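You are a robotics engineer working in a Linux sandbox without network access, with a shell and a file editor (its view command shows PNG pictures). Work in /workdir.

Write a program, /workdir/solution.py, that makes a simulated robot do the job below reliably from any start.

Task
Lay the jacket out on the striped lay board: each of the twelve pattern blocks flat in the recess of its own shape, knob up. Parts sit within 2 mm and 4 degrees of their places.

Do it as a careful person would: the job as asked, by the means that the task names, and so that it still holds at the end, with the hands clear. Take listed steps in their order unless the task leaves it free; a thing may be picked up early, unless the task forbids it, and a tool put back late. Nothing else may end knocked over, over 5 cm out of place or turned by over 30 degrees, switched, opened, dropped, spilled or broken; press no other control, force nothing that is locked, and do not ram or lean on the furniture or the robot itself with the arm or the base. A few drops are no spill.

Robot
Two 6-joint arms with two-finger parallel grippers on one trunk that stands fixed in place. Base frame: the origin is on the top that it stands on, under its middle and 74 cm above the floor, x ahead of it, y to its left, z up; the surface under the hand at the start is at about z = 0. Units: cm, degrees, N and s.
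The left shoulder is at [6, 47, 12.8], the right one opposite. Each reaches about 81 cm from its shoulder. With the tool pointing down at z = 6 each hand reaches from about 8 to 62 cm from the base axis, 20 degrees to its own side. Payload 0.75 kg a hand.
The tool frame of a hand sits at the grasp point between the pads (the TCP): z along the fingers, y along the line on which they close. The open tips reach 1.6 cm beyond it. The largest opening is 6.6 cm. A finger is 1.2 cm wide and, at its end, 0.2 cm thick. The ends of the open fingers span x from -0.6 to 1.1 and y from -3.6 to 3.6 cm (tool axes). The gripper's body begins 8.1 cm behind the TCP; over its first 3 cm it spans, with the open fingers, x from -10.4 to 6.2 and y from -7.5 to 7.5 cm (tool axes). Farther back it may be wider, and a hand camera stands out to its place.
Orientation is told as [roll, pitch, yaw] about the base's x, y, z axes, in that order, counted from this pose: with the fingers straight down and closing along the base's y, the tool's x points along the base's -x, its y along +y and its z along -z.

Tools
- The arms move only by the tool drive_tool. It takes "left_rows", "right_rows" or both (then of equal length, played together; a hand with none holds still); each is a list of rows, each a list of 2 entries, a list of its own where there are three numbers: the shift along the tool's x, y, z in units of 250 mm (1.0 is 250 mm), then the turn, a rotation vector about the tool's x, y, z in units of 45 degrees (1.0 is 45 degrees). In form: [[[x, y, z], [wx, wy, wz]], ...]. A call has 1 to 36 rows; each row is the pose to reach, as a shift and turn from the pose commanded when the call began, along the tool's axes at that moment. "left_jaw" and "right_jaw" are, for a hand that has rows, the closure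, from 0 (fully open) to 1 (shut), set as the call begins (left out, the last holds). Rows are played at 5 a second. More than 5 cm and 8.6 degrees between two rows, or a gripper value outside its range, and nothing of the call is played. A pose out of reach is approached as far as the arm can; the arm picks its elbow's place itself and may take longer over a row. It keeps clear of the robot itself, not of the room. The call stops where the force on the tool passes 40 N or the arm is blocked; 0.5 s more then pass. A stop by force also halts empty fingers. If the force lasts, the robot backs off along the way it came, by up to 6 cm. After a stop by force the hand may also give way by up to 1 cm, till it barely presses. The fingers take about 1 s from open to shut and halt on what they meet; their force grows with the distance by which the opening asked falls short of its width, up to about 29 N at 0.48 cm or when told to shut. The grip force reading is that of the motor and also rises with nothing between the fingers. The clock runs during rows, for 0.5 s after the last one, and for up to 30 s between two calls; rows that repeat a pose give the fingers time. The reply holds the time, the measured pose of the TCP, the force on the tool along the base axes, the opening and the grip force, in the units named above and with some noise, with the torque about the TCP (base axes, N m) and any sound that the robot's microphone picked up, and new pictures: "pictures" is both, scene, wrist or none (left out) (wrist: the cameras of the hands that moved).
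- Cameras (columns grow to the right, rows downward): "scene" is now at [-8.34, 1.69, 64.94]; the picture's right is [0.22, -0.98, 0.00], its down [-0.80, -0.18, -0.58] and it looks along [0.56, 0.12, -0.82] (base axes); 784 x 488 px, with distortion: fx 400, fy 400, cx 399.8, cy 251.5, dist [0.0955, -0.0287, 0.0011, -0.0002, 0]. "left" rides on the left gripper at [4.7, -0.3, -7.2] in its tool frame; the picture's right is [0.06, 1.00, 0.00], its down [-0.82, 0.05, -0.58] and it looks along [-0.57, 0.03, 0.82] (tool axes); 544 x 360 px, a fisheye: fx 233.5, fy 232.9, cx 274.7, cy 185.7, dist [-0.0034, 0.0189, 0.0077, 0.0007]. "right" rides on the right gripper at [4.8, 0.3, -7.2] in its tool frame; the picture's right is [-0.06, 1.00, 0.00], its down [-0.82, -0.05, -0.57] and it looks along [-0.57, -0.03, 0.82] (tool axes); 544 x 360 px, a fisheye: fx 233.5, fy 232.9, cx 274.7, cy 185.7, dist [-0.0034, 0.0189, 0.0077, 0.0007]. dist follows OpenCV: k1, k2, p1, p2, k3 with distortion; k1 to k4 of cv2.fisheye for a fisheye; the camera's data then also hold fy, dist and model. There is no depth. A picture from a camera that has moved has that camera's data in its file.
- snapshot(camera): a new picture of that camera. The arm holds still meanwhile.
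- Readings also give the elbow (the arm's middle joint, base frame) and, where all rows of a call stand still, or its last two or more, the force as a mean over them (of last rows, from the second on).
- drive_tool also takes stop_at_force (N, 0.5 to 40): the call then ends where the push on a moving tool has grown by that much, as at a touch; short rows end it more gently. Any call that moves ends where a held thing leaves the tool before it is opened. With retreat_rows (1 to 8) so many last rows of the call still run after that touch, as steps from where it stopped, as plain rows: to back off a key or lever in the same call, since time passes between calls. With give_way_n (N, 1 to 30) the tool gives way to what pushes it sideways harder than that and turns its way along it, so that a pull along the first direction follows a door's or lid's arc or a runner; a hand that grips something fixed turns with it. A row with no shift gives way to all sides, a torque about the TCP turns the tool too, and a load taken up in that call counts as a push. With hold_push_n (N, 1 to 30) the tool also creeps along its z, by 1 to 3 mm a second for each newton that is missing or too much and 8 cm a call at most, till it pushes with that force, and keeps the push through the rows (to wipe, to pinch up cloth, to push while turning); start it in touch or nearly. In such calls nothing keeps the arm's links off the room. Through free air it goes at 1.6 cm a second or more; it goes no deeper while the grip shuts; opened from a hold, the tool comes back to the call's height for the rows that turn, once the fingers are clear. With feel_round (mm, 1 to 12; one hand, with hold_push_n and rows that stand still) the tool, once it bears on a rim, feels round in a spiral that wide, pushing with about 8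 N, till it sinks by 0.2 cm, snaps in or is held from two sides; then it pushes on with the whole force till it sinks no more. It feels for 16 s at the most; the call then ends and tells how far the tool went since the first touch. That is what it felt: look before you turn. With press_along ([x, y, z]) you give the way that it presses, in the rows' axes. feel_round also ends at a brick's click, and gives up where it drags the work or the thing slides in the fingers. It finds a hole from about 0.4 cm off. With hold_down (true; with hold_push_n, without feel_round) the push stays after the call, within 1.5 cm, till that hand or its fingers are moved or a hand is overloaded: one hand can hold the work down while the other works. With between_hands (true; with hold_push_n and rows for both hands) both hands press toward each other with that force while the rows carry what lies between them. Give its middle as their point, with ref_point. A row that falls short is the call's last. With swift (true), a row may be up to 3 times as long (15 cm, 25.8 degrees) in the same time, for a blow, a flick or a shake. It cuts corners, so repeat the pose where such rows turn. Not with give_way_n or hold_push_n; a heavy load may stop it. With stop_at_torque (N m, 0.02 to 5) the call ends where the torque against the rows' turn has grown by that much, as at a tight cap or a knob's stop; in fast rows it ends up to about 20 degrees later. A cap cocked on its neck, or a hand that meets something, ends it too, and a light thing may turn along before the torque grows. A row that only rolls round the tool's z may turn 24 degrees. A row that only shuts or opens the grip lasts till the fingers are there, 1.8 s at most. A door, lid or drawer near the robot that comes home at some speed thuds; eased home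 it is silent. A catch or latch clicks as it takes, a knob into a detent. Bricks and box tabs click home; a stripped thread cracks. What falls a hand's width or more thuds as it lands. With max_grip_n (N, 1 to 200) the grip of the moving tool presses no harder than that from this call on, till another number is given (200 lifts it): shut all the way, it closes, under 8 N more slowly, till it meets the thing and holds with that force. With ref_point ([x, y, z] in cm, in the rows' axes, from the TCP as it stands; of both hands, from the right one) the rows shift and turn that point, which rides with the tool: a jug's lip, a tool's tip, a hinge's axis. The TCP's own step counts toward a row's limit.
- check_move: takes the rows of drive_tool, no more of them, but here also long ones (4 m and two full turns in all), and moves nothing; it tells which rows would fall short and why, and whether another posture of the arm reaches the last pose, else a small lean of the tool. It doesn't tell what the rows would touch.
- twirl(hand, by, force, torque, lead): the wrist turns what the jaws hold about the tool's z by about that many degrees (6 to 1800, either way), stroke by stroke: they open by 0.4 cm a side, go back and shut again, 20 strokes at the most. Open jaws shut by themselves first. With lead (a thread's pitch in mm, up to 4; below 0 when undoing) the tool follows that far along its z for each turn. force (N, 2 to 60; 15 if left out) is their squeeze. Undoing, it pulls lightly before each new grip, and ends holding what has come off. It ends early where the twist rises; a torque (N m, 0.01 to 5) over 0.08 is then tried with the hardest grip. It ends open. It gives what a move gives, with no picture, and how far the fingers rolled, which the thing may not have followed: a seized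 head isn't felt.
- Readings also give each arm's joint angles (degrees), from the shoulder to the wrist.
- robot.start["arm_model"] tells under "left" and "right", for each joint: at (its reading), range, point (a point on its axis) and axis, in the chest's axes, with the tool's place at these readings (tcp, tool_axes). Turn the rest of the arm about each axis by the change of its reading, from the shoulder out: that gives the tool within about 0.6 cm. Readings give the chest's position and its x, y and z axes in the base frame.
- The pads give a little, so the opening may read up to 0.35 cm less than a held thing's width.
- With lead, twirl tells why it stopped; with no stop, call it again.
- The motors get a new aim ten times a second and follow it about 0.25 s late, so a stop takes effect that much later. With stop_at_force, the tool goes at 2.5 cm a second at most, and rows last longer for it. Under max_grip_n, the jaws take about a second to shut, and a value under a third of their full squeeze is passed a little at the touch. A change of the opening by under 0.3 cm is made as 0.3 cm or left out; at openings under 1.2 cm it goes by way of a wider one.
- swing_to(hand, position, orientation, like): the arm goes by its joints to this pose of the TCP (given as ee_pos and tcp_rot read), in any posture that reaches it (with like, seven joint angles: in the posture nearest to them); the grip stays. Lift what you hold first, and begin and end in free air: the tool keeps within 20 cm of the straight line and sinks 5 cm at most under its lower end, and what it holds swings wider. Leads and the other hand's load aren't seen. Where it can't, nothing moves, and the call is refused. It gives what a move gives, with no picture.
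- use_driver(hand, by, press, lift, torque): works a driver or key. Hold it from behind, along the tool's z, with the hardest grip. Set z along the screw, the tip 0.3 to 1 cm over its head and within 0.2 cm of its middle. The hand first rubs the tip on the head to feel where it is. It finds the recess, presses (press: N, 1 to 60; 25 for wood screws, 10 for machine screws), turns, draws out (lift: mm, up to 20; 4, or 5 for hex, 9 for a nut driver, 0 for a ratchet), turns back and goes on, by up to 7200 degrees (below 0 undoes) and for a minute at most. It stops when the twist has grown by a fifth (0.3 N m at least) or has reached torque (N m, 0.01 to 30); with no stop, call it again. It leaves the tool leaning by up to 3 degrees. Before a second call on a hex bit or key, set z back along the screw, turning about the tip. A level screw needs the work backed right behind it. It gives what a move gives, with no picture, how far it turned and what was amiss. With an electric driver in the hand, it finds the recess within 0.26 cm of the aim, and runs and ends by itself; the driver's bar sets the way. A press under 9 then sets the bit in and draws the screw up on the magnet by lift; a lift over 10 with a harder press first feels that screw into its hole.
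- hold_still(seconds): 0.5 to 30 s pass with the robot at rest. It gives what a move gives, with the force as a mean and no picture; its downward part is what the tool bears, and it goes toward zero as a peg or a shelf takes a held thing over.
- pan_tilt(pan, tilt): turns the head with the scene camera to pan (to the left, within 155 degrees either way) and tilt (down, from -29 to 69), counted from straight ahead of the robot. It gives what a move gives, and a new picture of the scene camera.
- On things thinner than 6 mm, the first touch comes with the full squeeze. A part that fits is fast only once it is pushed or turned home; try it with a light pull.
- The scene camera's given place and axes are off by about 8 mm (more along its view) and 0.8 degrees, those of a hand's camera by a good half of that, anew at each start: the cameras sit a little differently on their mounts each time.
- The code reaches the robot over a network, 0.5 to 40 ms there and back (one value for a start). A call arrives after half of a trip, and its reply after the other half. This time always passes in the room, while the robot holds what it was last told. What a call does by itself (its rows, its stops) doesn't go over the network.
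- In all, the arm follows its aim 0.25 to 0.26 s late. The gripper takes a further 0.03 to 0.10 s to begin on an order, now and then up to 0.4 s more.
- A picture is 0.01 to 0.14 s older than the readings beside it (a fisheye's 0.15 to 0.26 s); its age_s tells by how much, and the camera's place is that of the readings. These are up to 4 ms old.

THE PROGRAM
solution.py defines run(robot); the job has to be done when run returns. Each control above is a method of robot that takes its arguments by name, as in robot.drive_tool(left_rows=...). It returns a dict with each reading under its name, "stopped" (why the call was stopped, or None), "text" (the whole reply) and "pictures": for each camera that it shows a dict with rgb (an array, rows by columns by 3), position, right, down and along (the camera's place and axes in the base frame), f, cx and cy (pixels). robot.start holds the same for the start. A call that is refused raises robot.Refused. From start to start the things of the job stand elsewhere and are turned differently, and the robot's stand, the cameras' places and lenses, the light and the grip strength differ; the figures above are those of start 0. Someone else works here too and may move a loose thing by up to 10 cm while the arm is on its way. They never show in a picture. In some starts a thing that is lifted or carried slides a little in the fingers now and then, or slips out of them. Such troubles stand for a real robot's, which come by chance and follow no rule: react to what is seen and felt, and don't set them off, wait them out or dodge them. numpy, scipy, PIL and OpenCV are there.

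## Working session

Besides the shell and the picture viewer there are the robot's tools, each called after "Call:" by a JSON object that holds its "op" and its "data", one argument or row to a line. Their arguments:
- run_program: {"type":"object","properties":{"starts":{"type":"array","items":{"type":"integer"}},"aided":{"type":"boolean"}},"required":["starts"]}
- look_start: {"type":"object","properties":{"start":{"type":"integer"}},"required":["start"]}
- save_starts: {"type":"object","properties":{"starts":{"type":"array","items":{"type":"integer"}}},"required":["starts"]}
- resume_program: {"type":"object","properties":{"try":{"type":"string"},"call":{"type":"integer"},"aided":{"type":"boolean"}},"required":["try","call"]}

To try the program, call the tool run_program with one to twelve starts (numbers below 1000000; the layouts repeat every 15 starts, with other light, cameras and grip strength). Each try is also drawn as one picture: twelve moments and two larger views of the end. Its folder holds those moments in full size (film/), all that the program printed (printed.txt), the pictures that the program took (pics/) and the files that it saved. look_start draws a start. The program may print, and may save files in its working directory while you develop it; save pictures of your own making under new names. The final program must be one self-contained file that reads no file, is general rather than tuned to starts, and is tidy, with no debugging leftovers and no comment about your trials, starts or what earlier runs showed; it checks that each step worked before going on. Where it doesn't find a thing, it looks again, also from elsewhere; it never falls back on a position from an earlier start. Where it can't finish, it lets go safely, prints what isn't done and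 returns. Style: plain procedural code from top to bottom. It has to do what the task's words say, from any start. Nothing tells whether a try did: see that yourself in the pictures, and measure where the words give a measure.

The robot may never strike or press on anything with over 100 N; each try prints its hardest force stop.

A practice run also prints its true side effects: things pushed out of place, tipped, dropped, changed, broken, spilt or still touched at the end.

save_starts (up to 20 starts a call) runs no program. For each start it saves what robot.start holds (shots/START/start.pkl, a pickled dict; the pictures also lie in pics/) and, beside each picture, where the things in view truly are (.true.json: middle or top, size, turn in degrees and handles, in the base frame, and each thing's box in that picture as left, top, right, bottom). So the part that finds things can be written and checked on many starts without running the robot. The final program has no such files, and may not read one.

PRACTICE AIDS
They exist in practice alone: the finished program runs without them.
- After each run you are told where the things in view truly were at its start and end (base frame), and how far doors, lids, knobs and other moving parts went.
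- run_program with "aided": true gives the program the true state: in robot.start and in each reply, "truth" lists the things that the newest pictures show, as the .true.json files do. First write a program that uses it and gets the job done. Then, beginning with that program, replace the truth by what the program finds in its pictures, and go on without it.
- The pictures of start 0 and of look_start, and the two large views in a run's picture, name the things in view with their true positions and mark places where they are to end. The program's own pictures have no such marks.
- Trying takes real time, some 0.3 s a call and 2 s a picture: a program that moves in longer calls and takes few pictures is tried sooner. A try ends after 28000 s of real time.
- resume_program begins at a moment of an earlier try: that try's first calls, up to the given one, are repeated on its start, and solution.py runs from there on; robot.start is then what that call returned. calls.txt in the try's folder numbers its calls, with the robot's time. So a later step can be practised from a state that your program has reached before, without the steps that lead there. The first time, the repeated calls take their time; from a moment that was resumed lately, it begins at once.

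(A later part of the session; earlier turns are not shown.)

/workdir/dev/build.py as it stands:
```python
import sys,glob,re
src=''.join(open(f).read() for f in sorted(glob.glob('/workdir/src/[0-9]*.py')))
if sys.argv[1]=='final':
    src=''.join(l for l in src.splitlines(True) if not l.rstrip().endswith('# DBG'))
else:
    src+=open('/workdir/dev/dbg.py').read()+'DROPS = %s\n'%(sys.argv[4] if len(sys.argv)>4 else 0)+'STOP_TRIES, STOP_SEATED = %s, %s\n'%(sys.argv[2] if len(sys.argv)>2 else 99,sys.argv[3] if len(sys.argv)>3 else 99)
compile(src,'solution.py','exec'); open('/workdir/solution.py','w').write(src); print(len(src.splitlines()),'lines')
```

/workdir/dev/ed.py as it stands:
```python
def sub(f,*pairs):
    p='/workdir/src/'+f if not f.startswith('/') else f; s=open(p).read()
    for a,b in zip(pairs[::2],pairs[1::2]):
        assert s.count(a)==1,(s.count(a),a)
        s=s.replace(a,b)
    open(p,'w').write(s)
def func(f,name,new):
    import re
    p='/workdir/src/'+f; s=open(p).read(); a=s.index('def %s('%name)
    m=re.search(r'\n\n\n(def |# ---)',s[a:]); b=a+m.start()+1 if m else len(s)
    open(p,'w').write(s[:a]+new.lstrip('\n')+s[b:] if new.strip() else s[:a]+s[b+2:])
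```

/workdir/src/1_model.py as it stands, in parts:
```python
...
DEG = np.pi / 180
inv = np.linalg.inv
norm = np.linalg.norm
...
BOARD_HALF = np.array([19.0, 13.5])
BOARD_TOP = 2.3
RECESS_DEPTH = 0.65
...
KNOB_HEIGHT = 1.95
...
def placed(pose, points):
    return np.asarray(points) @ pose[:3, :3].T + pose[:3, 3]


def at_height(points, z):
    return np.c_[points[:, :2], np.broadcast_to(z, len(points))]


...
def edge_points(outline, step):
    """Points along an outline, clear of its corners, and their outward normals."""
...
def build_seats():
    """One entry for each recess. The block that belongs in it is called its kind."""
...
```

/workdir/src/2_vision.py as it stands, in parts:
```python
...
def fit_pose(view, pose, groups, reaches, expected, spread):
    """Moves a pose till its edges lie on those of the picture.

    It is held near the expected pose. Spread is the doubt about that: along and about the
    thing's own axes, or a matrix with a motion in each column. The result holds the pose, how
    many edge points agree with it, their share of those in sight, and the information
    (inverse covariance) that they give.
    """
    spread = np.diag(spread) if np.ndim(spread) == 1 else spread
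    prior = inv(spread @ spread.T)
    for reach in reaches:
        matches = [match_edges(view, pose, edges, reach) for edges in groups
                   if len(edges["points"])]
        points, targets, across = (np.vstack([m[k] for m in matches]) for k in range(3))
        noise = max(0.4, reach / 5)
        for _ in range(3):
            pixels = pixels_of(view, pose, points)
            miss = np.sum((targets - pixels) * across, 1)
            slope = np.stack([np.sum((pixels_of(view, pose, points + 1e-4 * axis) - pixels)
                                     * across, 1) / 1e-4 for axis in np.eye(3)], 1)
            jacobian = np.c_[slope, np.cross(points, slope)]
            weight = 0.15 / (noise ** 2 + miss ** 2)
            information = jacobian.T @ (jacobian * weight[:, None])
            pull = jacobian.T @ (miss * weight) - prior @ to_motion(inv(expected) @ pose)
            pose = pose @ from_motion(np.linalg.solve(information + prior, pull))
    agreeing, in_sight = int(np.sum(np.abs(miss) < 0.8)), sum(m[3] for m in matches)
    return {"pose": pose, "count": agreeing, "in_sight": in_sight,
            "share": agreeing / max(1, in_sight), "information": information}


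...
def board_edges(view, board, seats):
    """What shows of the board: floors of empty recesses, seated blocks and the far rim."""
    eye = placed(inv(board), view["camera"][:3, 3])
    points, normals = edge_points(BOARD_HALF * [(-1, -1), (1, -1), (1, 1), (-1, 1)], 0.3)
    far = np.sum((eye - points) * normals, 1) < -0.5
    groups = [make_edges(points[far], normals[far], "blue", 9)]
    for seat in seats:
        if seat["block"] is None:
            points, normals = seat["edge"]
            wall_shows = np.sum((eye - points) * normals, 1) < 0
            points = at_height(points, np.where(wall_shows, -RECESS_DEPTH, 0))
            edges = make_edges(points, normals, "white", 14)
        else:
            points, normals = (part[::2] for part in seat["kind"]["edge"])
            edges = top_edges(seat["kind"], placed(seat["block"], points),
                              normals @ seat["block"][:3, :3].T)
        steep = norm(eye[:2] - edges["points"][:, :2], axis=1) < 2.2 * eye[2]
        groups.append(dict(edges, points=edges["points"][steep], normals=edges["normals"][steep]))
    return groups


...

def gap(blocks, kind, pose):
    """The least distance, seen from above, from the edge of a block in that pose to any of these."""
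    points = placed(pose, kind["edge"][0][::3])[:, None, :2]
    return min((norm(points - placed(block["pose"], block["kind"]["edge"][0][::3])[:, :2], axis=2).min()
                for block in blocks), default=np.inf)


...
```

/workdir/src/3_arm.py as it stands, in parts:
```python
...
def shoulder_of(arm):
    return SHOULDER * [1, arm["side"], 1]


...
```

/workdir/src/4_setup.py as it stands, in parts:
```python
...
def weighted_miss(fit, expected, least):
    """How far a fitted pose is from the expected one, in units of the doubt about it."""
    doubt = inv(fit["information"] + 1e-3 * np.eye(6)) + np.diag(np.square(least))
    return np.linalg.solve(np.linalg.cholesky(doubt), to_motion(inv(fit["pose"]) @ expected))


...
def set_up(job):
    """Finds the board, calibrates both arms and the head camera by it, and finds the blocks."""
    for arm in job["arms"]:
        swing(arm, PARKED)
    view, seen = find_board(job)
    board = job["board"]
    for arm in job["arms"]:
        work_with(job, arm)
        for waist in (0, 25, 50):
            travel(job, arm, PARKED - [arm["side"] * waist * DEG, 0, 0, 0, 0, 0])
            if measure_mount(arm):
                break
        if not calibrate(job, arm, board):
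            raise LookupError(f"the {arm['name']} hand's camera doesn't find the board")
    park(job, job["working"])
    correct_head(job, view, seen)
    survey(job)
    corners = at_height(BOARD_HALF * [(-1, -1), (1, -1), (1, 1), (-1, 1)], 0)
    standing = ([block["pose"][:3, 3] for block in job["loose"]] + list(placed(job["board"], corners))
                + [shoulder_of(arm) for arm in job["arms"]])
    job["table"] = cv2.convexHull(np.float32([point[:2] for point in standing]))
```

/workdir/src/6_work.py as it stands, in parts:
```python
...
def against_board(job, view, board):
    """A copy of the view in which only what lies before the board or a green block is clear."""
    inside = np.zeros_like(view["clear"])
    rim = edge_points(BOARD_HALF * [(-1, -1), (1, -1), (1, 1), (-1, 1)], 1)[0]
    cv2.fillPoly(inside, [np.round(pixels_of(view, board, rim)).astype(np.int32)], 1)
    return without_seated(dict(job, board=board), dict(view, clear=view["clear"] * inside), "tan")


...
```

```bash
cd /workdir && python3 dev/build.py final && awk 'length>100 {print FILENAME":"FNR": "length}' solution.py; grep -n -i "dbg\|debug\|open(\|import \|truth\|start [0-9]\|trial" solution.py; python3 - <<'E'
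import ast,re,collections
src=open('/workdir/solution.py').read(); t=ast.parse(src)
names=collections.Counter(n.id for n in ast.walk(t) if isinstance(n,ast.Name) and isinstance(n.ctx,ast.Load))
top=[n.name for n in t.body if isinstance(n,ast.FunctionDef)]+[x.id for n in t.body if isinstance(n,ast.Assign) for g in n.targets for x in ast.walk(g) if isinstance(x,ast.Name)]
print('unused top:',[n for n in top if not names[n]])
import builtins
for f in t.body:
    if isinstance(f,ast.FunctionDef):
        loads={n.id for n in ast.walk(f) if isinstance(n,ast.Name) and isinstance(n.ctx,ast.Load)}
        stores={n.id for n in ast.walk(f) if isinstance(n,ast.Name) and isinstance(n.ctx,ast.Store)}|{a.arg for n in ast.walk(f) if isinstance(n,ast.arguments) for a in n.args+[x for x in (n.vararg,n.kwarg) if x]}|{n.name for n in ast.walk(f) if isinstance(n,ast.ExceptHandler) and n.name}
        un=[s for s in stores-loads if s!='_']; ud=[l for l in loads-stores if l not in top and not hasattr(builtins,l) and l not in('np','cv2','Rotation','least_squares')]
        sh=[s for s in stores if s in top]
        if un or ud or sh: print(f.name,'unused',un,'undefined',ud,'shadows',sh)
keys=collections.Counter(re.findall(r'"([a-z_]+)"',src)+re.findall(r"'([a-z_]+)'",src)+re.findall(r'[(, ]([a-z_]+)=',src))
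print('keys used once:',[k for k,v in keys.items() if v==1])
E
```

```text
1722 lines
solution.py:611: 101
solution.py:613: 104
solution.py:741: 102
solution.py:849: 103
solution.py:1034: 101
solution.py:1102: 102
10:import cv2
11:import numpy as np
12:from scipy.optimize import least_squares
13:from scipy.spatial.transform import Rotation
unused top: ['run']
glide unused ['extra'] undefined [] shadows []
keys used once: ['dist', 'fy', 'in_sight', 'patterns', '_tcp_rot', '_ee_pos', '_grip_width', 'swing_to', '_jaw', 'drive_tool', '_rows', 'text', 'wrist', 'scene', 'down', 'jac', 'yaw', 'reaches', 'shift', 'interpolation', 'initial', 'keepdims', 'hand', 'orientation', 'spare', 'pan', 'tilt', 'margin', 'view', 'loss', 'f_scale', 'x_scale', 'args']
```

```bash
cd /workdir && awk 'length>100' solution.py; grep -n "in_sight" dev/*.py | cut -c1-60 | head
```

```text
    """The least distance, seen from above, from the edge of a block in that pose to any of these."""
    return min((norm(points - placed(block["pose"], block["kind"]["edge"][0][::3])[:, :2], axis=2).min()
            raise RuntimeError(f"the {name} arm stopped short ({reply['stopped'] or 'out of reach'})")
        room += [np.maximum(aside - 1.4, above - KNOB_HEIGHT), np.maximum(aside - radius, above + 0.3)]
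            misses.append(weighted_miss(arm["finger_fit"], inv(mount), [0.02] * 3 + [0.2 * DEG] * 3))
    standing = ([block["pose"][:3, 3] for block in job["loose"]] + list(placed(job["board"], corners))
```

```bash
cd /workdir && python3 - <<'E'
exec(open('/workdir/dev/ed.py').read())
func('2_vision.py','gap','''def gap(blocks, kind, pose):
    """The least distance, seen from above, from the edge of a block in that pose to these."""
    points = placed(pose, kind["edge"][0][::3])[:, None, :2]
    others = [placed(block["pose"], block["kind"]["edge"][0][::3])[:, :2] for block in blocks]
    return min((norm(points - other, axis=2).min() for other in others), default=np.inf)
''')
sub('2_vision.py','''    return {"pose": pose, "count": agreeing, "in_sight": in_sight,
            "share": agreeing / max(1, in_sight), "information": information}''','''    return {"pose": pose, "count": agreeing, "share": agreeing / max(1, in_sight),
            "information": information}''')
sub('3_arm.py','''            raise RuntimeError(f"the {name} arm stopped short ({reply['stopped'] or 'out of reach'})")''',
'''            reason = reply["stopped"] or "its aim wasn't reached"
            raise RuntimeError(f"the {name} arm stopped short ({reason})")''',
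'''        room += [np.maximum(aside - 1.4, above - KNOB_HEIGHT), np.maximum(aside - radius, above + 0.3)]''',
'''        room.append(np.maximum(aside - 1.4, above - KNOB_HEIGHT))
        room.append(np.maximum(aside - radius, above + 0.3))''')
sub('4_setup.py','''            misses.append(weighted_miss(arm["finger_fit"], inv(mount), [0.02] * 3 + [0.2 * DEG] * 3))''',
'''            least = [0.02] * 3 + [0.2 * DEG] * 3
            misses.append(weighted_miss(arm["finger_fit"], inv(mount), least))''',
'''    corners = at_height(BOARD_HALF * [(-1, -1), (1, -1), (1, 1), (-1, 1)], 0)
    standing = ([block["pose"][:3, 3] for block in job["loose"]] + list(placed(job["board"], corners))
                + [shoulder_of(arm) for arm in job["arms"]])
''','''    standing = ([block["pose"][:3, 3] for block in job["loose"]]
                + list(placed(job["board"], at_height(BOARD_RIM, 0)))
                + [shoulder_of(arm) for arm in job["arms"]])
''')
sub('1_model.py','''BOARD_TOP = 2.3''','''BOARD_RIM = BOARD_HALF * [(-1, -1), (1, -1), (1, 1), (-1, 1)]
BOARD_TOP = 2.3''')
sub('2_vision.py','''edge_points(BOARD_HALF * [(-1, -1), (1, -1), (1, 1), (-1, 1)], 0.3)''','''edge_points(BOARD_RIM, 0.3)''')
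sub('6_work.py','''edge_points(BOARD_HALF * [(-1, -1), (1, -1), (1, 1), (-1, 1)], 1)''','''edge_points(BOARD_RIM, 1)''')
E
python3 dev/build.py final && awk 'length>100' solution.py; grep -n "BOARD_RIM" solution.py; python3 -c "
import importlib.util as u
s=u.spec_from_file_location('s','/workdir/solution.py'); m=u.module_from_spec(s); s.loader.exec_module(m); print(len(m.build_seats()))"; rm -rf __pycache__; python3 dev/tplan.py 3 | cut -c1-200; md5sum solution.py; cp solution.py dev/final_a.py
```

```text
1726 lines
22:BOARD_RIM = BOARD_HALF * [(-1, -1), (1, -1), (1, 1), (-1, 1)]
418:    points, normals = edge_points(BOARD_RIM, 0.3)
1106:                + list(placed(job["board"], at_height(BOARD_RIM, 0)))
1443:    rim = edge_points(BOARD_RIM, 1)[0]
12
3 7s max 1 tsl:l t0 h-90 | tpo:l t0 h90 | gba:l t0 h-80 | tco:l t0 h100 | tun:l t20 h90 | tfo:l t24 h100 | tpo:l t8 h-90 | gfo:l t20 h40 | gsl:r t32 h120 | gun:r t32 h100 | tbe:r t40 h80 SHIFT [56.   
77cd7dd38230eee290c214f5dc2b9dab  solution.py
```

Call:
{"op": "run_program", "data": {
  "starts": [1005,1006,1007,1008,1009,1010,1011,1012,1013,1014,1015,1016]
}}

```text
start 1005: the program ran to its end; ended at 1009 s after 483 calls; force stops 0; side effects: none; picture: runs/020_start1005/film.png
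truly, at the start (base frame, cm): lay board middle [27.0, 2.1, 1.2], turned -93.0 degrees; forepart block middle [29.1, -28.5, 1.4], turned 146.0 degrees; backpart block middle [52.4, 21.1, 1.4], turned -90.0 degrees; backpart block middle [43.5, -31.5, 1.4], turned 90.0 degrees; forepart block middle [17.3, 33.5, 1.4], turned 91.0 degrees; sleeve block middle [37.5, 32.2, 1.4], turned 14.0 degrees; undersleeve block middle [62.5, -36.5, 1.4], turned -154.0 degrees; collar block middle [58.7, 37.5, 1.4], turned 27.0 degrees; belt block middle [54.5, 7.6, 1.4], turned 174.0 degrees; undersleeve block middle [65.1, 23.7, 1.4], turned 166.0 degrees; sleeve block middle [65.0, -18.0, 1.4], turned 1.0 degrees; pocket block middle [53.1, -13.8, 1.4], turned 100.0 degrees; pocket block middle [69.7, 16.0, 1.4], turned 176.0 degrees
truly, at the end (base frame, cm): lay board middle [27.0, 2.1, 1.2], turned -93.0 degrees; forepart block middle [18.2, 12.5, 3.0], turned -93.0 degrees; backpart block middle [24.5, 12.2, 3.0], turned 87.0 degrees; backpart block middle [30.7, 12.0, 3.0], turned -93.0 degrees; forepart block middle [37.0, 11.5, 3.0], turned 87.0 degrees; sleeve block middle [16.6, -2.3, 3.0], turned 87.0 degrees; undersleeve block middle [21.4, -1.7, 3.0], turned -93.0 degrees; collar block middle [25.3, -1.5, 3.0], turned -93.0 degrees; belt block middle [28.5, -1.2, 3.0], turned 86.0 degrees; undersleeve block middle [32.1, -2.4, 3.0], turned 87.0 degrees; sleeve block middle [36.8, -3.5, 3.0], turned -93.0 degrees; pocket block middle [29.8, -12.8, 3.0], turned 87.0 degrees; pocket block middle [22.6, -12.5, 3.0], turned -93.0 degrees
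Taking stock, as the tan forepart doesn't go into its recess.
All twelve blocks lie flat in their recesses.

start 1006: the program ran to its end; ended at 788 s after 371 calls; force stops 0; side effects: none; picture: runs/020_start1006/film.png
truly, at the start (base frame, cm): lay board middle [28.1, 2.9, 1.2], turned -171.0 degrees; forepart block middle [9.7, -30.7, 1.4], turned -26.0 degrees; backpart block middle [56.7, 16.1, 1.4], turned 106.0 degrees; backpart block middle [47.8, -32.3, 1.4], turned 84.0 degrees; forepart block middle [13.6, 26.6, 1.4], turned -16.0 degrees; sleeve block middle [29.9, 36.1, 1.4], turned -97.0 degrees; undersleeve block middle [57.5, -36.5, 1.4], turned -109.0 degrees; collar block middle [64.7, -1.4, 1.4], turned -23.0 degrees; belt block middle [40.8, -25.0, 1.4], turned 72.0 degrees; undersleeve block middle [57.5, 29.8, 1.4], turned -165.0 degrees; sleeve block middle [26.9, -25.3, 1.4], turned -132.0 degrees; pocket block middle [67.2, -21.6, 1.4], turned -10.0 degrees; pocket block middle [39.3, 24.8, 1.4], turned -169.0 degrees
truly, at the end (base frame, cm): lay board middle [28.1, 2.9, 1.2], turned -171.0 degrees; forepart block middle [36.4, 13.7, 3.0], turned -171.0 degrees; backpart block middle [37.4, 7.6, 3.0], turned 9.0 degrees; backpart block middle [38.4, 1.3, 3.0], turned -171.0 degrees; forepart block middle [39.4, -4.8, 3.0], turned 9.0 degrees; sleeve block middle [21.5, 12.1, 3.0], turned 9.0 degrees; undersleeve block middle [23.0, 7.6, 3.0], turned -171.0 degrees; collar block middle [24.3, 3.9, 3.0], turned -171.0 degrees; belt block middle [25.1, 0.6, 3.0], turned -171.0 degrees; undersleeve block middle [24.8, -3.2, 3.0], turned 9.0 degrees; sleeve block middle [24.7, -8.1, 3.0], turned -171.0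 degrees; pocket block middle [14.0, -3.0, 3.0], turned 9.0 degrees; pocket block middle [12.9, 4.0, 3.0], turned -171.0 degrees
All twelve blocks lie flat in their recesses.

start 1007: the program ran to its end; ended at 799 s after 398 calls; force stops 0; side effects: none; picture: runs/020_start1007/film.png
truly, at the start (base frame, cm): lay board middle [26.7, -6.2, 1.2], turned -1.0 degrees; forepart block middle [19.9, -35.6, 1.4], turned -38.0 degrees; backpart block middle [64.7, 24.7, 1.4], turned -4.0 degrees; backpart block middle [51.2, -27.3, 1.4], turned 178.0 degrees; forepart block middle [29.6, 23.0, 1.4], turned -15.0 degrees; sleeve block middle [48.7, 22.6, 1.4], turned 138.0 degrees; undersleeve block middle [48.8, -41.0, 1.4], turned -14.0 degrees; collar block middle [55.8, 2.3, 1.4], turned 60.0 degrees; belt block middle [67.5, -1.8, 1.4], turned 130.0 degrees; undersleeve block middle [47.0, 42.5, 1.4], turned 164.0 degrees; sleeve block middle [34.4, -29.9, 1.4], turned -107.0 degrees; pocket block middle [70.1, -13.0, 1.4], turned -78.0 degrees; pocket block middle [57.5, 39.7, 1.4], turned -78.0 degrees
truly, at the end (base frame, cm): lay board middle [26.6, -6.3, 1.2], turned -1.0 degrees; forepart block middle [16.5, -15.5, 3.0], turned -1.0 degrees; backpart block middle [16.7, -9.2, 3.0], turned 179.0 degrees; backpart block middle [16.7, -3.0, 3.0], turned -1.0 degrees; forepart block middle [16.8, 3.2, 3.0], turned 179.0 degrees; sleeve block middle [31.5, -16.5, 3.0], turned 179.0 degrees; undersleeve block middle [30.8, -11.7, 3.0], turned -1.0 degrees; collar block middle [30.2, -7.9, 3.0], turned -1.0 degrees; belt block middle [29.8, -4.6, 3.0], turned 179.0 degrees; undersleeve block middle [30.9, -0.9, 3.0], turned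 179.0 degrees; sleeve block middle [31.9, 3.9, 3.0], turned -1.0 degrees; pocket block middle [41.4, -10.1, 3.0], turned -1.0 degrees; pocket block middle [41.4, -2.8, 3.0], turned 179.0 degrees
All twelve blocks lie flat in their recesses.

start 1008: the program ran to its end; ended at 980 s after 466 calls; force stops 0; side effects: none; picture: runs/020_start1008/film.png
truly, at the start (base frame, cm): lay board middle [32.0, 15.0, 1.2], turned -90.0 degrees; forepart block middle [11.0, -16.6, 1.4], turned 172.0 degrees; backpart block middle [39.4, 48.9, 1.4], turned -82.0 degrees; backpart block middle [40.7, -23.8, 1.4], turned 109.0 degrees; forepart block middle [21.6, 47.4, 1.4], turned -85.0 degrees; sleeve block middle [30.1, 46.7, 1.4], turned -86.0 degrees; undersleeve block middle [53.8, -7.8, 1.4], turned 7.0 degrees; collar block middle [58.4, 30.0, 1.4], turned 115.0 degrees; belt block middle [56.0, 0.7, 1.4], turned -37.0 degrees; undersleeve block middle [57.5, 14.4, 1.4], turned 66.0 degrees; sleeve block middle [29.8, -18.0, 1.4], turned -89.0 degrees; pocket block middle [50.4, 8.1, 1.4], turned -88.0 degrees; pocket block middle [50.4, 25.8, 1.4], turned -29.0 degrees
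truly, at the end (base frame, cm): lay board middle [32.0, 15.0, 1.2], turned -90.0 degrees; forepart block middle [22.6, 25.0, 3.0], turned -90.0 degrees; backpart block middle [28.9, 25.0, 3.0], turned 90.0 degrees; backpart block middle [35.1, 25.0, 3.0], turned -90.0 degrees; forepart block middle [41.5, 25.0, 3.0], turned 90.0 degrees; sleeve block middle [21.8, 9.9, 3.0], turned 90.0 degrees; undersleeve block middle [26.6, 10.8, 3.0], turned -90.0 degrees; collar block middle [30.4, 11.4, 3.0], turned -90.0 degrees; belt block middle [33.7, 11.7, 3.0], turned 90.0 degrees; undersleeve block middle [37.5, 10.7, 3.0], turned 90.0 degrees; sleeve block middle [42.2, 9.9, 3.0], turned -90.0 degrees; pocket block middle [35.7, 0.3, 3.0], turned 90.0 degrees; pocket block middle [28.4, 0.2, 3.0], turned -90.0 degrees
Taking stock, as the tan forepart doesn't lie flat in its recess.
All twelve blocks lie flat in their recesses.

start 1009: the program ran to its end; ended at 941 s after 438 calls; force stops 0; side effects: none; picture: runs/020_start1009/film.png
truly, at the start (base frame, cm): lay board middle [29.4, -6.2, 1.2], turned 90.0 degrees; forepart block middle [24.4, -41.3, 1.4], turned -105.0 degrees; backpart block middle [45.2, 23.6, 1.4], turned -86.0 degrees; backpart block middle [51.0, -34.2, 1.4], turned 97.0 degrees; forepart block middle [18.0, 28.2, 1.4], turned 155.0 degrees; sleeve block middle [33.5, 31.3, 1.4], turned -83.0 degrees; undersleeve block middle [65.2, -34.4, 1.4], turned -180.0 degrees; collar block middle [58.2, -4.8, 1.4], turned 134.0 degrees; belt block middle [59.2, -20.4, 1.4], turned 18.0 degrees; undersleeve block middle [50.5, 37.8, 1.4], turned 169.0 degrees; sleeve block middle [42.2, -40.8, 1.4], turned -91.0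 degrees; pocket block middle [72.8, -8.8, 1.4], turned -160.0 degrees; pocket block middle [67.3, 17.8, 1.4], turned 148.0 degrees
truly, at the end (base frame, cm): lay board middle [29.4, -6.2, 1.2], turned 90.0 degrees; forepart block middle [38.8, -16.2, 3.0], turned 90.0 degrees; backpart block middle [32.5, -16.2, 3.0], turned -90.0 degrees; backpart block middle [26.3, -16.3, 3.0], turned 90.0 degrees; forepart block middle [20.1, -16.3, 3.0], turned -90.0 degrees; sleeve block middle [39.6, -1.2, 3.0], turned -90.0 degrees; undersleeve block middle [34.9, -2.0, 3.0], turned 90.0 degrees; collar block middle [31.1, -2.7, 3.0], turned 90.0 degrees; belt block middle [27.8, -3.0, 3.0], turned -89.0 degrees; undersleeve block middle [24.1, -2.1, 3.0], turned -90.0 degrees; sleeve block middle [19.2, -1.2, 3.0], turned 91.0 degrees; pocket block middle [33.0, 8.6, 3.0], turned 90.0 degrees; pocket block middle [25.7, 8.6, 3.0], turned -90.0 degrees
Taking stock, as the left arm stopped short (stopped in row 7 (left hand): the held thing left the tool; the commanded pose is now the measured one).
All twelve blocks lie flat in their recesses.

start 1010: the program ran to its end; ended at 891 s after 443 calls; force stops 0; side effects: none; picture: runs/020_start1010/film.png
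truly, at the start (base frame, cm): lay board middle [32.1, -8.3, 1.2], turned -84.0 degrees; forepart block middle [22.2, -40.3, 1.4], turned 87.0 degrees; backpart block middle [46.9, 23.2, 1.4], turned -114.0 degrees; backpart block middle [45.6, -39.1, 1.4], turned 97.0 degrees; forepart block middle [26.2, 24.0, 1.4], turned -85.0 degrees; sleeve block middle [35.2, 20.9, 1.4], turned -82.0 degrees; undersleeve block middle [53.1, -33.6, 1.4], turned -91.0 degrees; collar block middle [55.9, -19.8, 1.4], turned -1.0 degrees; belt block middle [65.4, -37.5, 1.4], turned 155.0 degrees; undersleeve block middle [65.4, 25.6, 1.4], turned -139.0 degrees; sleeve block middle [30.4, -37.7, 1.4], turned -87.0 degrees; pocket block middle [64.2, -46.7, 1.4], turned -154.0 degrees; pocket block middle [60.5, 5.4, 1.4], turned -109.0 degrees
truly, at the end (base frame, cm): lay board middle [32.1, -8.3, 1.2], turned -84.0 degrees; forepart block middle [21.8, 0.9, 3.0], turned -84.0 degrees; backpart block middle [28.0, 1.3, 3.0], turned 96.0 degrees; backpart block middle [34.1, 1.9, 3.0], turned -84.0 degrees; forepart block middle [40.4, 2.6, 3.0], turned 96.0 degrees; sleeve block middle [22.5, -14.3, 3.0], turned 96.0 degrees; undersleeve block middle [27.1, -13.0, 3.0], turned -84.0 degrees; collar block middle [30.9, -12.0, 3.0], turned -85.0 degrees; belt block middle [34.1, -11.2, 3.0], turned 96.0 degrees; undersleeve block middle [37.9, -12.0, 3.0], turned 96.0 degrees; sleeve block middle [42.7, -12.2, 3.0], turned -84.0 degrees; pocket block middle [37.1, -22.6, 3.0], turned 95.0 degrees; pocket block middle [30.0, -23.3, 3.0], turned -84.0 degrees
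All twelve blocks lie flat in their recesses.

start 1011: the program ran to its end; ended at 840 s after 428 calls; force stops 0; side effects: none; picture: runs/020_start1011/film.png
truly, at the start (base frame, cm): lay board middle [27.2, -4.6, 1.2], turned 10.0 degrees; forepart block middle [31.5, -44.5, 1.4], turned -63.0 degrees; backpart block middle [42.9, 24.7, 1.4], turned -88.0 degrees; backpart block middle [70.6, -30.3, 1.4], turned -95.0 degrees; forepart block middle [16.8, 25.3, 1.4], turned 136.0 degrees; sleeve block middle [30.3, 25.9, 1.4], turned -95.0 degrees; undersleeve block middle [56.8, -46.5, 1.4], turned -17.0 degrees; collar block middle [63.4, -9.1, 1.4], turned 9.0 degrees; belt block middle [61.5, 0.2, 1.4], turned 25.0 degrees; undersleeve block middle [54.4, 30.6, 1.4], turned 122.0 degrees; sleeve block middle [30.1, -31.0, 1.4], turned 172.0 degrees; pocket block middle [43.9, -34.9, 1.4], turned -61.0 degrees; pocket block middle [55.2, 8.4, 1.4], turned 164.0 degrees
truly, at the end (base frame, cm): lay board middle [27.2, -4.6, 1.2], turned 10.0 degrees; forepart block middle [19.0, -15.7, 3.0], turned 10.0 degrees; backpart block middle [17.9, -9.5, 3.0], turned -170.0 degrees; backpart block middle [16.8, -3.3, 3.0], turned 10.0 degrees; forepart block middle [15.7, 2.8, 3.0], turned -170.0 degrees; sleeve block middle [33.9, -13.8, 3.0], turned -170.0 degrees; undersleeve block middle [32.3, -9.1, 3.0], turned 10.0 degrees; collar block middle [30.9, -5.5, 3.0], turned 10.0 degrees; belt block middle [29.9, -2.4, 3.0], turned 10.0 degrees; undersleeve block middle [30.4, 1.4, 3.0], turned -170.0 degrees; sleeve block middle [30.2, 6.3, 3.0], turned 10.0 degrees; pocket block middle [42.3, -5.5, 3.0], turned 11.0 degrees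; pocket block middle [41.1, 1.5, 3.0], turned -170.0 degrees
All twelve blocks lie flat in their recesses.

start 1012: the program ran to its end; ended at 789 s after 384 calls; force stops 0; side effects: none; picture: runs/020_start1012/film.png
truly, at the start (base frame, cm): lay board middle [27.0, -5.0, 1.2], turned -90.0 degrees; forepart block middle [12.8, -33.4, 1.4], turned 178.0 degrees; backpart block middle [22.9, 37.0, 1.4], turned -56.0 degrees; backpart block middle [33.6, -35.7, 1.4], turned 91.0 degrees; forepart block middle [6.3, 23.6, 1.4], turned 8.0 degrees; sleeve block middle [39.2, 24.2, 1.4], turned 151.0 degrees; undersleeve block middle [54.3, -38.6, 1.4], turned -111.0 degrees; collar block middle [57.6, -15.4, 1.4], turned -32.0 degrees; belt block middle [46.5, -9.6, 1.4], turned 120.0 degrees; undersleeve block middle [61.8, 10.4, 1.4], turned -93.0 degrees; sleeve block middle [24.9, -34.4, 1.4], turned -94.0 degrees; pocket block middle [49.5, -27.0, 1.4], turned -78.0 degrees; pocket block middle [46.5, 8.5, 1.4], turned 88.0 degrees
truly, at the end (base frame, cm): lay board middle [27.0, -5.0, 1.2], turned -90.0 degrees; forepart block middle [17.7, 5.1, 3.0], turned -90.0 degrees; backpart block middle [23.9, 5.0, 3.0], turned 90.0 degrees; backpart block middle [30.1, 5.1, 3.0], turned -90.0 degrees; forepart block middle [36.4, 4.9, 3.0], turned 90.0 degrees; sleeve block middle [16.9, -10.1, 3.0], turned 90.0 degrees; undersleeve block middle [21.5, -9.2, 3.0], turned -90.0 degrees; collar block middle [25.4, -8.6, 3.0], turned -90.0 degrees; belt block middle [28.7, -8.3, 3.0], turned 90.0 degrees; undersleeve block middle [32.4, -9.1, 3.0], turned 90.0 degrees; sleeve block middle [37.2, -10.0, 3.0], turned -90.0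 degrees; pocket block middle [23.3, -19.8, 3.0], turned -90.0 degrees; pocket block middle [30.6, -19.7, 3.0], turned 90.0 degrees
All twelve blocks lie flat in their recesses.

start 1013: the program ran to its end; ended at 880 s after 426 calls; force stops 0; side effects: none; picture: runs/020_start1013/film.png
truly, at the start (base frame, cm): lay board middle [27.8, -3.7, 1.2], turned 0.0 degrees; forepart block middle [17.3, -26.9, 1.4], turned -39.0 degrees; backpart block middle [59.4, 26.0, 1.4], turned 42.0 degrees; backpart block middle [40.7, -23.1, 1.4], turned -180.0 degrees; forepart block middle [12.7, 23.4, 1.4], turned -156.0 degrees; sleeve block middle [28.8, 21.2, 1.4], turned -93.0 degrees; undersleeve block middle [55.6, -30.0, 1.4], turned -58.0 degrees; collar block middle [41.2, 24.4, 1.4], turned 34.0 degrees; belt block middle [56.8, -3.8, 1.4], turned 0.0 degrees; undersleeve block middle [27.1, 43.1, 1.4], turned 3.0 degrees; sleeve block middle [37.4, -35.5, 1.4], turned -147.0 degrees; pocket block middle [63.4, -26.7, 1.4], turned -94.0 degrees; pocket block middle [57.1, 5.5, 1.4], turned 26.0 degrees
truly, at the end (base frame, cm): lay board middle [27.8, -3.7, 1.2], turned 0.0 degrees; forepart block middle [17.8, -13.0, 3.0], turned 0.0 degrees; backpart block middle [17.8, -6.8, 3.0], turned 180.0 degrees; backpart block middle [17.9, -0.5, 3.0], turned 0.0 degrees; forepart block middle [17.8, 5.8, 3.0], turned 180.0 degrees; sleeve block middle [32.8, -13.9, 3.0], turned 180.0 degrees; undersleeve block middle [32.0, -9.1, 3.0], turned 1.0 degrees; collar block middle [31.5, -5.3, 3.0], turned 0.0 degrees; belt block middle [31.1, -2.0, 3.0], turned -180.0 degrees; undersleeve block middle [32.1, 1.7, 3.0], turned 180.0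 degrees; sleeve block middle [32.8, 6.6, 3.0], turned 0.0 degrees; pocket block middle [42.7, -7.2, 3.0], turned 0.0 degrees; pocket block middle [42.5, -0.1, 3.0], turned 180.0 degrees
Taking stock, as the tan belt doesn't go into its recess.
All twelve blocks lie flat in their recesses.

start 1014: the program ran to its end; ended at 821 s after 396 calls; force stops 0; side effects: none; picture: runs/020_start1014/film.png
truly, at the start (base frame, cm): lay board middle [28.5, 7.6, 1.2], turned -168.0 degrees; forepart block middle [13.2, -19.5, 1.4], turned -45.0 degrees; backpart block middle [45.8, 45.6, 1.4], turned -90.0 degrees; backpart block middle [43.9, -21.5, 1.4], turned 88.0 degrees; forepart block middle [32.8, 55.0, 1.4], turned 76.0 degrees; sleeve block middle [30.0, 35.4, 1.4], turned 163.0 degrees; undersleeve block middle [55.8, -23.3, 1.4], turned 36.0 degrees; collar block middle [58.3, 39.4, 1.4], turned -170.0 degrees; belt block middle [64.1, -2.8, 1.4], turned -91.0 degrees; undersleeve block middle [60.7, 26.9, 1.4], turned -27.0 degrees; sleeve block middle [33.3, -19.6, 1.4], turned -112.0 degrees; pocket block middle [58.8, -10.2, 1.4], turned -167.0 degrees; pocket block middle [55.6, 16.4, 1.4], turned 134.0 degrees
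truly, at the end (base frame, cm): lay board middle [28.5, 7.6, 1.2], turned -167.0 degrees; forepart block middle [36.1, 18.9, 3.0], turned -168.0 degrees; backpart block middle [37.6, 12.8, 3.0], turned 12.0 degrees; backpart block middle [38.9, 6.7, 3.0], turned -167.0 degrees; forepart block middle [40.3, 0.5, 3.0], turned 12.0 degrees; sleeve block middle [21.4, 16.4, 3.0], turned 13.0 degrees; undersleeve block middle [23.2, 11.9, 3.0], turned -167.0 degrees; collar block middle [24.6, 8.4, 3.0], turned -167.0 degrees; belt block middle [25.7, 5.3, 3.0], turned 12.0 degrees; undersleeve block middle [25.6, 1.5, 3.0], turned 13.0 degrees; sleeve block middle [25.8, -3.4, 3.0], turned -167.0 degrees; pocket block middle [13.3, 8.0, 3.0], turned -168.0 degrees; pocket block middle [14.9, 0.8, 3.0], turned 13.0 degrees
All twelve blocks lie flat in their recesses.

start 1015: the program ran to its end; ended at 796 s after 389 calls; force stops 0; side effects: none; picture: runs/020_start1015/film.png
truly, at the start (base frame, cm): lay board middle [26.7, -6.8, 1.2], turned 173.0 degrees; forepart block middle [23.5, -32.5, 1.4], turned 138.0 degrees; backpart block middle [60.4, 14.6, 1.4], turned -176.0 degrees; backpart block middle [44.4, -38.0, 1.4], turned 93.0 degrees; forepart block middle [8.2, 21.4, 1.4], turned 131.0 degrees; sleeve block middle [34.7, 21.4, 1.4], turned -103.0 degrees; undersleeve block middle [62.7, -33.6, 1.4], turned 92.0 degrees; collar block middle [54.3, -9.5, 1.4], turned -132.0 degrees; belt block middle [52.9, -21.8, 1.4], turned -27.0 degrees; undersleeve block middle [52.7, 28.2, 1.4], turned 128.0 degrees; sleeve block middle [37.5, -45.8, 1.4], turned -93.0 degrees; pocket block middle [52.2, -33.0, 1.4], turned -89.0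 degrees; pocket block middle [61.9, 6.5, 1.4], turned 155.0 degrees
truly, at the end (base frame, cm): lay board middle [26.7, -6.8, 1.2], turned 173.0 degrees; forepart block middle [37.9, 1.3, 3.0], turned 173.0 degrees; backpart block middle [36.9, -5.0, 3.0], turned -7.0 degrees; backpart block middle [36.3, -11.1, 3.0], turned 172.0 degrees; forepart block middle [35.3, -17.3, 3.0], turned -7.0 degrees; sleeve block middle [23.1, 3.9, 3.0], turned -8.0 degrees; undersleeve block middle [23.3, -0.8, 3.0], turned 173.0 degrees; collar block middle [23.3, -4.7, 3.0], turned 173.0 degrees; belt block middle [23.3, -8.0, 3.0], turned 172.0 degrees; undersleeve block middle [21.7, -11.5, 3.0], turned -8.0 degrees; sleeve block middle [20.4, -16.2, 3.0], turned 173.0 degrees; pocket block middle [11.5, -8.4, 3.0], turned -7.0 degrees; pocket block middle [12.5, -1.2, 3.0], turned 172.0 degrees
All twelve blocks lie flat in their recesses.

start 1016: the program ran to its end; ended at 902 s after 453 calls; force stops 0; side effects: none; picture: runs/020_start1016/film.png
truly, at the start (base frame, cm): lay board middle [29.8, -12.2, 1.2], turned -93.0 degrees; forepart block middle [24.5, -43.9, 1.4], turned 66.0 degrees; backpart block middle [57.4, 9.4, 1.4], turned -10.0 degrees; backpart block middle [38.4, -43.1, 1.4], turned 90.0 degrees; forepart block middle [23.0, 31.4, 1.4], turned 164.0 degrees; sleeve block middle [37.8, 26.2, 1.4], turned 111.0 degrees; undersleeve block middle [54.8, -43.4, 1.4], turned 75.0 degrees; collar block middle [63.7, 23.6, 1.4], turned 61.0 degrees; belt block middle [49.7, -19.5, 1.4], turned 54.0 degrees; undersleeve block middle [63.2, -5.4, 1.4], turned 118.0 degrees; sleeve block middle [64.1, -19.0, 1.4], turned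 -160.0 degrees; pocket block middle [51.6, -3.1, 1.4], turned 129.0 degrees; pocket block middle [21.6, 14.8, 1.4], turned -77.0 degrees
truly, at the end (base frame, cm): lay board middle [29.8, -12.2, 1.2], turned -93.0 degrees; forepart block middle [21.0, -1.6, 3.0], turned -93.0 degrees; backpart block middle [27.3, -2.1, 3.0], turned 87.0 degrees; backpart block middle [33.4, -2.3, 3.0], turned -93.0 degrees; forepart block middle [39.7, -2.7, 3.0], turned 87.0 degrees; sleeve block middle [19.4, -16.7, 3.0], turned 87.0 degrees; undersleeve block middle [24.3, -16.0, 3.0], turned -93.0 degrees; collar block middle [28.1, -15.6, 3.0], turned -93.0 degrees; belt block middle [31.3, -15.5, 3.0], turned 86.0 degrees; undersleeve block middle [35.0, -16.7, 3.0], turned 87.0 degrees; sleeve block middle [39.7, -17.6, 3.0], turned -93.0 degrees; pocket block middle [32.8, -27.1, 3.0], turned 87.0 degrees; pocket block middle [25.6, -26.8, 3.0], turned -93.0 degrees
All twelve blocks lie flat in their recesses.
```

View /workdir/runs/020_start1009/film.png

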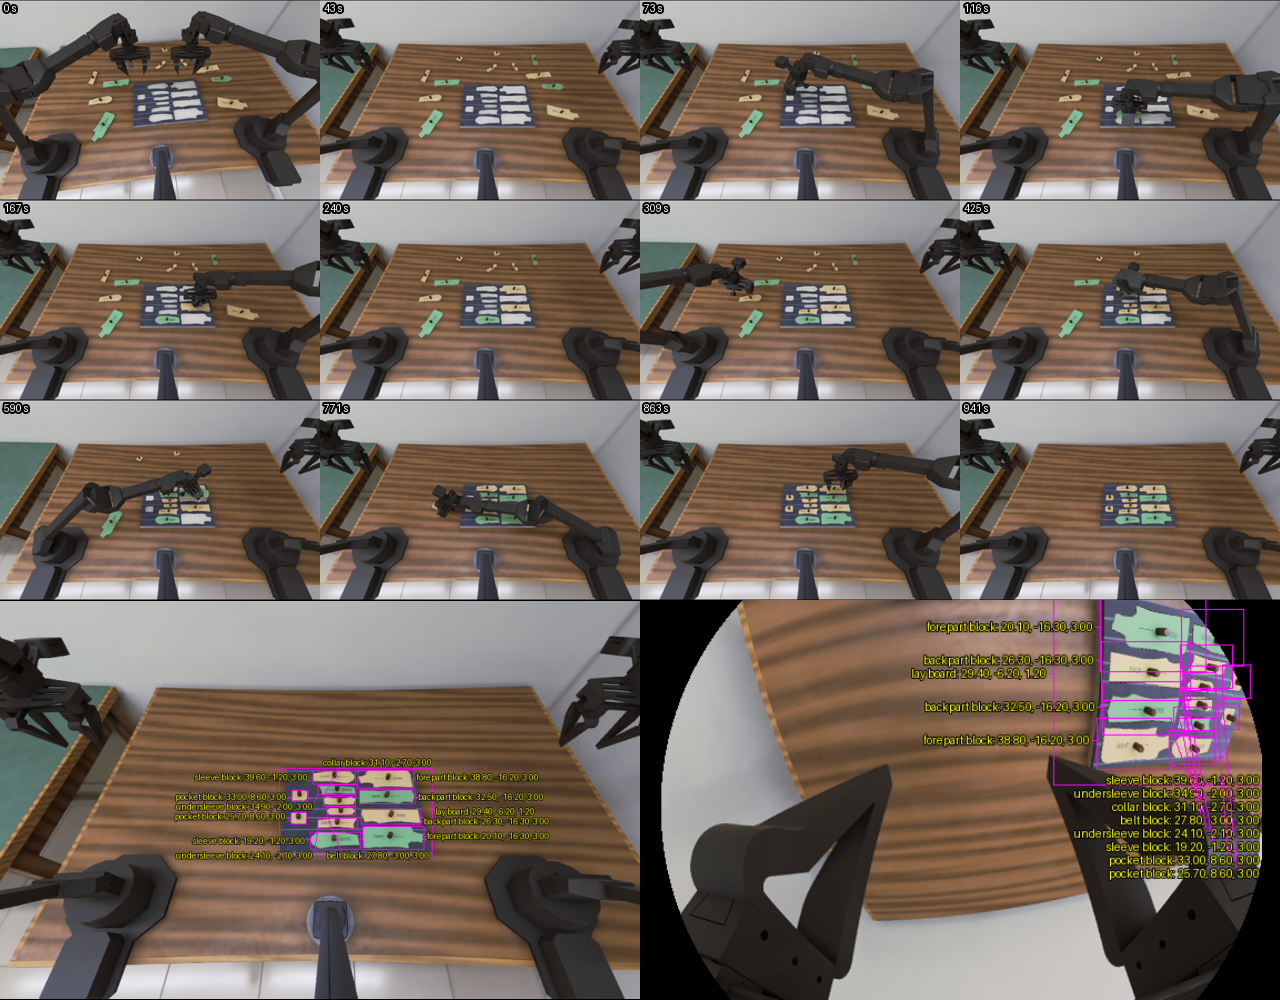

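Call:
{"op": "run_program", "data": {
  "starts": [1017,1018,1019]
}}

```text
start 1017: the program ran to its end; ended at 801 s after 397 calls; force stops 0; side effects: none; picture: runs/021_start1017/film.png
truly, at the start (base frame, cm): lay board middle [34.0, 1.4, 1.2], turned -79.0 degrees; forepart block middle [19.7, -32.0, 1.4], turned -45.0 degrees; backpart block middle [45.7, 38.1, 1.4], turned -103.0 degrees; backpart block middle [47.8, -30.5, 1.4], turned 99.0 degrees; forepart block middle [21.7, 35.8, 1.4], turned 61.0 degrees; sleeve block middle [35.1, 31.9, 1.4], turned -70.0 degrees; undersleeve block middle [64.7, -37.9, 1.4], turned -10.0 degrees; collar block middle [62.2, 3.5, 1.4], turned 74.0 degrees; belt block middle [64.4, -23.9, 1.4], turned 28.0 degrees; undersleeve block middle [57.7, 32.2, 1.4], turned 33.0 degrees; sleeve block middle [36.6, -40.4, 1.4], turned -86.0 degrees; pocket block middle [56.6, -16.4, 1.4], turned -91.0 degrees; pocket block middle [55.8, 20.4, 1.4], turned 176.0 degrees
truly, at the end (base frame, cm): lay board middle [34.0, 1.4, 1.2], turned -79.0 degrees; forepart block middle [22.9, 9.4, 3.0], turned -79.0 degrees; backpart block middle [29.2, 10.5, 3.0], turned 101.0 degrees; backpart block middle [35.2, 11.9, 3.0], turned -79.0 degrees; forepart block middle [41.3, 13.0, 3.0], turned 101.0 degrees; sleeve block middle [25.0, -5.5, 3.0], turned 101.0 degrees; undersleeve block middle [29.5, -3.7, 3.0], turned -79.0 degrees; collar block middle [33.2, -2.5, 3.0], turned -79.0 degrees; belt block middle [36.3, -1.5, 3.0], turned 101.0 degrees; undersleeve block middle [40.2, -1.8, 3.0], turned 101.0 degrees; sleeve block middle [45.0, -1.7, 3.0], turned -80.0 degrees; pocket block middle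 [33.4, -13.8, 3.0], turned -79.0 degrees; pocket block middle [40.4, -12.5, 3.0], turned 101.0 degrees
All twelve blocks lie flat in their recesses.

start 1018: the program ran to its end; ended at 889 s after 403 calls; force stops 0; side effects: none; picture: runs/021_start1018/film.png
truly, at the start (base frame, cm): lay board middle [39.4, 1.4, 1.2], turned -157.0 degrees; forepart block middle [40.9, 36.8, 1.4], turned 108.0 degrees; backpart block middle [10.7, -28.9, 1.4], turned 83.0 degrees; backpart block middle [15.8, 32.3, 1.4], turned -90.0 degrees; forepart block middle [39.0, -30.8, 1.4], turned -155.0 degrees; sleeve block middle [25.7, -37.5, 1.4], turned 92.0 degrees; undersleeve block middle [3.3, 26.4, 1.4], turned 155.0 degrees; collar block middle [6.4, -9.6, 1.4], turned -101.0 degrees; belt block middle [-2.2, -15.4, 1.4], turned 59.0 degrees; undersleeve block middle [0.2, -31.6, 1.4], turned -18.0 degrees; sleeve block middle [28.3, 31.1, 1.4], turned 78.0 degrees; pocket block middle [-1.3, 10.8, 1.4], turned -130.0 degrees; pocket block middle [0.2, -23.5, 1.4], turned -83.0 degrees
truly, at the end (base frame, cm): lay board middle [39.4, 1.4, 1.2], turned -157.0 degrees; forepart block middle [45.0, 13.9, 3.0], turned -157.0 degrees; backpart block middle [47.5, 8.2, 3.0], turned 23.0 degrees; backpart block middle [49.9, 2.4, 3.0], turned -157.0 degrees; forepart block middle [52.2, -3.4, 3.0], turned 23.0 degrees; sleeve block middle [30.8, 8.9, 3.0], turned 23.0 degrees; undersleeve block middle [33.4, 4.7, 3.0], turned -157.0 degrees; collar block middle [35.4, 1.4, 3.0], turned -157.0 degrees; belt block middle [37.2, -1.4, 3.0], turned 23.0 degrees; undersleeve block middle [37.6, -5.3, 3.0], turned 23.0 degrees; sleeve block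 middle [38.8, -10.0, 3.0], turned -157.0 degrees; pocket block middle [24.4, -1.0, 3.0], turned -157.0 degrees; pocket block middle [27.1, -7.7, 3.0], turned 23.0 degrees
Taking stock, as the left arm stopped short (stopped in row 6 (left hand): the held thing left the tool; the commanded pose is now the measured one).
All twelve blocks lie flat in their recesses.

start 1019: the program ran to its end; ended at 963 s after 459 calls; force stops 0; side effects: none; picture: runs/021_start1019/film.png
truly, at the start (base frame, cm): lay board middle [27.2, 16.2, 1.2], turned -87.0 degrees; forepart block middle [14.4, -14.3, 1.4], turned -32.0 degrees; backpart block middle [38.9, 49.8, 1.4], turned -80.0 degrees; backpart block middle [40.4, -29.4, 1.4], turned -72.0 degrees; forepart block middle [49.4, 59.8, 1.4], turned 97.0 degrees; sleeve block middle [24.0, 51.9, 1.4], turned -74.0 degrees; undersleeve block middle [48.0, -13.5, 1.4], turned -80.0 degrees; collar block middle [49.7, 20.4, 1.4], turned -149.0 degrees; belt block middle [47.0, 8.0, 1.4], turned -116.0 degrees; undersleeve block middle [45.6, 31.4, 1.4], turned -85.0 degrees; sleeve block middle [29.8, -12.5, 1.4], turned -64.0 degrees; pocket block middle [53.0, -2.9, 1.4], turned 111.0 degrees; pocket block middle [53.2, 33.6, 1.4], turned 115.0 degrees
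truly, at the end (base frame, cm): lay board middle [27.2, 16.2, 1.2], turned -87.0 degrees; forepart block middle [17.4, 25.7, 3.0], turned -87.0 degrees; backpart block middle [23.7, 26.0, 3.0], turned 93.0 degrees; backpart block middle [29.9, 26.3, 3.0], turned -87.0 degrees; forepart block middle [36.1, 26.6, 3.0], turned 93.0 degrees; sleeve block middle [17.3, 10.7, 3.0], turned 92.0 degrees; undersleeve block middle [22.0, 11.8, 3.0], turned -87.0 degrees; collar block middle [25.8, 12.6, 3.0], turned -88.0 degrees; belt block middle [29.1, 13.1, 3.0], turned -87.0 degrees; undersleeve block middle [32.7, 12.3, 3.0], turned 93.0 degrees; sleeve block middle [37.7, 11.7, 3.0], turned -87.0 degrees; pocket block middle [24.2, 1.2, 3.0], turned -88.0 degrees; pocket block middle [31.5, 1.6, 3.0], turned 92.0 degrees
Taking stock, as the left arm stopped short (stopped in row 6 (left hand): the held thing left the tool; the commanded pose is now the measured one).
Taking stock, as the left arm stopped short (stopped in row 7 (left hand): the held thing left the tool; the commanded pose is now the measured one).
Taking stock, as the board isn't where it was seen.
All twelve blocks lie flat in their recesses.
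```

```bash
cd /workdir && md5sum solution.py dev/final_a.py && ls runs | tail -20 && ls runs/021_start1019 && cat runs/021_start1019/printed.txt | head -80
```

```text
77cd7dd38230eee290c214f5dc2b9dab  solution.py
77cd7dd38230eee290c214f5dc2b9dab  dev/final_a.py
017_start218
018_start213
018_start214
018_start215
019_start215
020_start1005
020_start1006
020_start1007
020_start1008
020_start1009
020_start1010
020_start1011
020_start1012
020_start1013
020_start1014
020_start1015
020_start1016
021_start1017
021_start1018
021_start1019
calls.txt
film
film.png
pics
printed.txt
solution.py
Taking stock, as the left arm stopped short (stopped in row 6 (left hand): the held thing left the tool; the commanded pose is now the measured one).
Taking stock, as the left arm stopped short (stopped in row 7 (left hand): the held thing left the tool; the commanded pose is now the measured one).
Taking stock, as the board isn't where it was seen.
All twelve blocks lie flat in their recesses.
```

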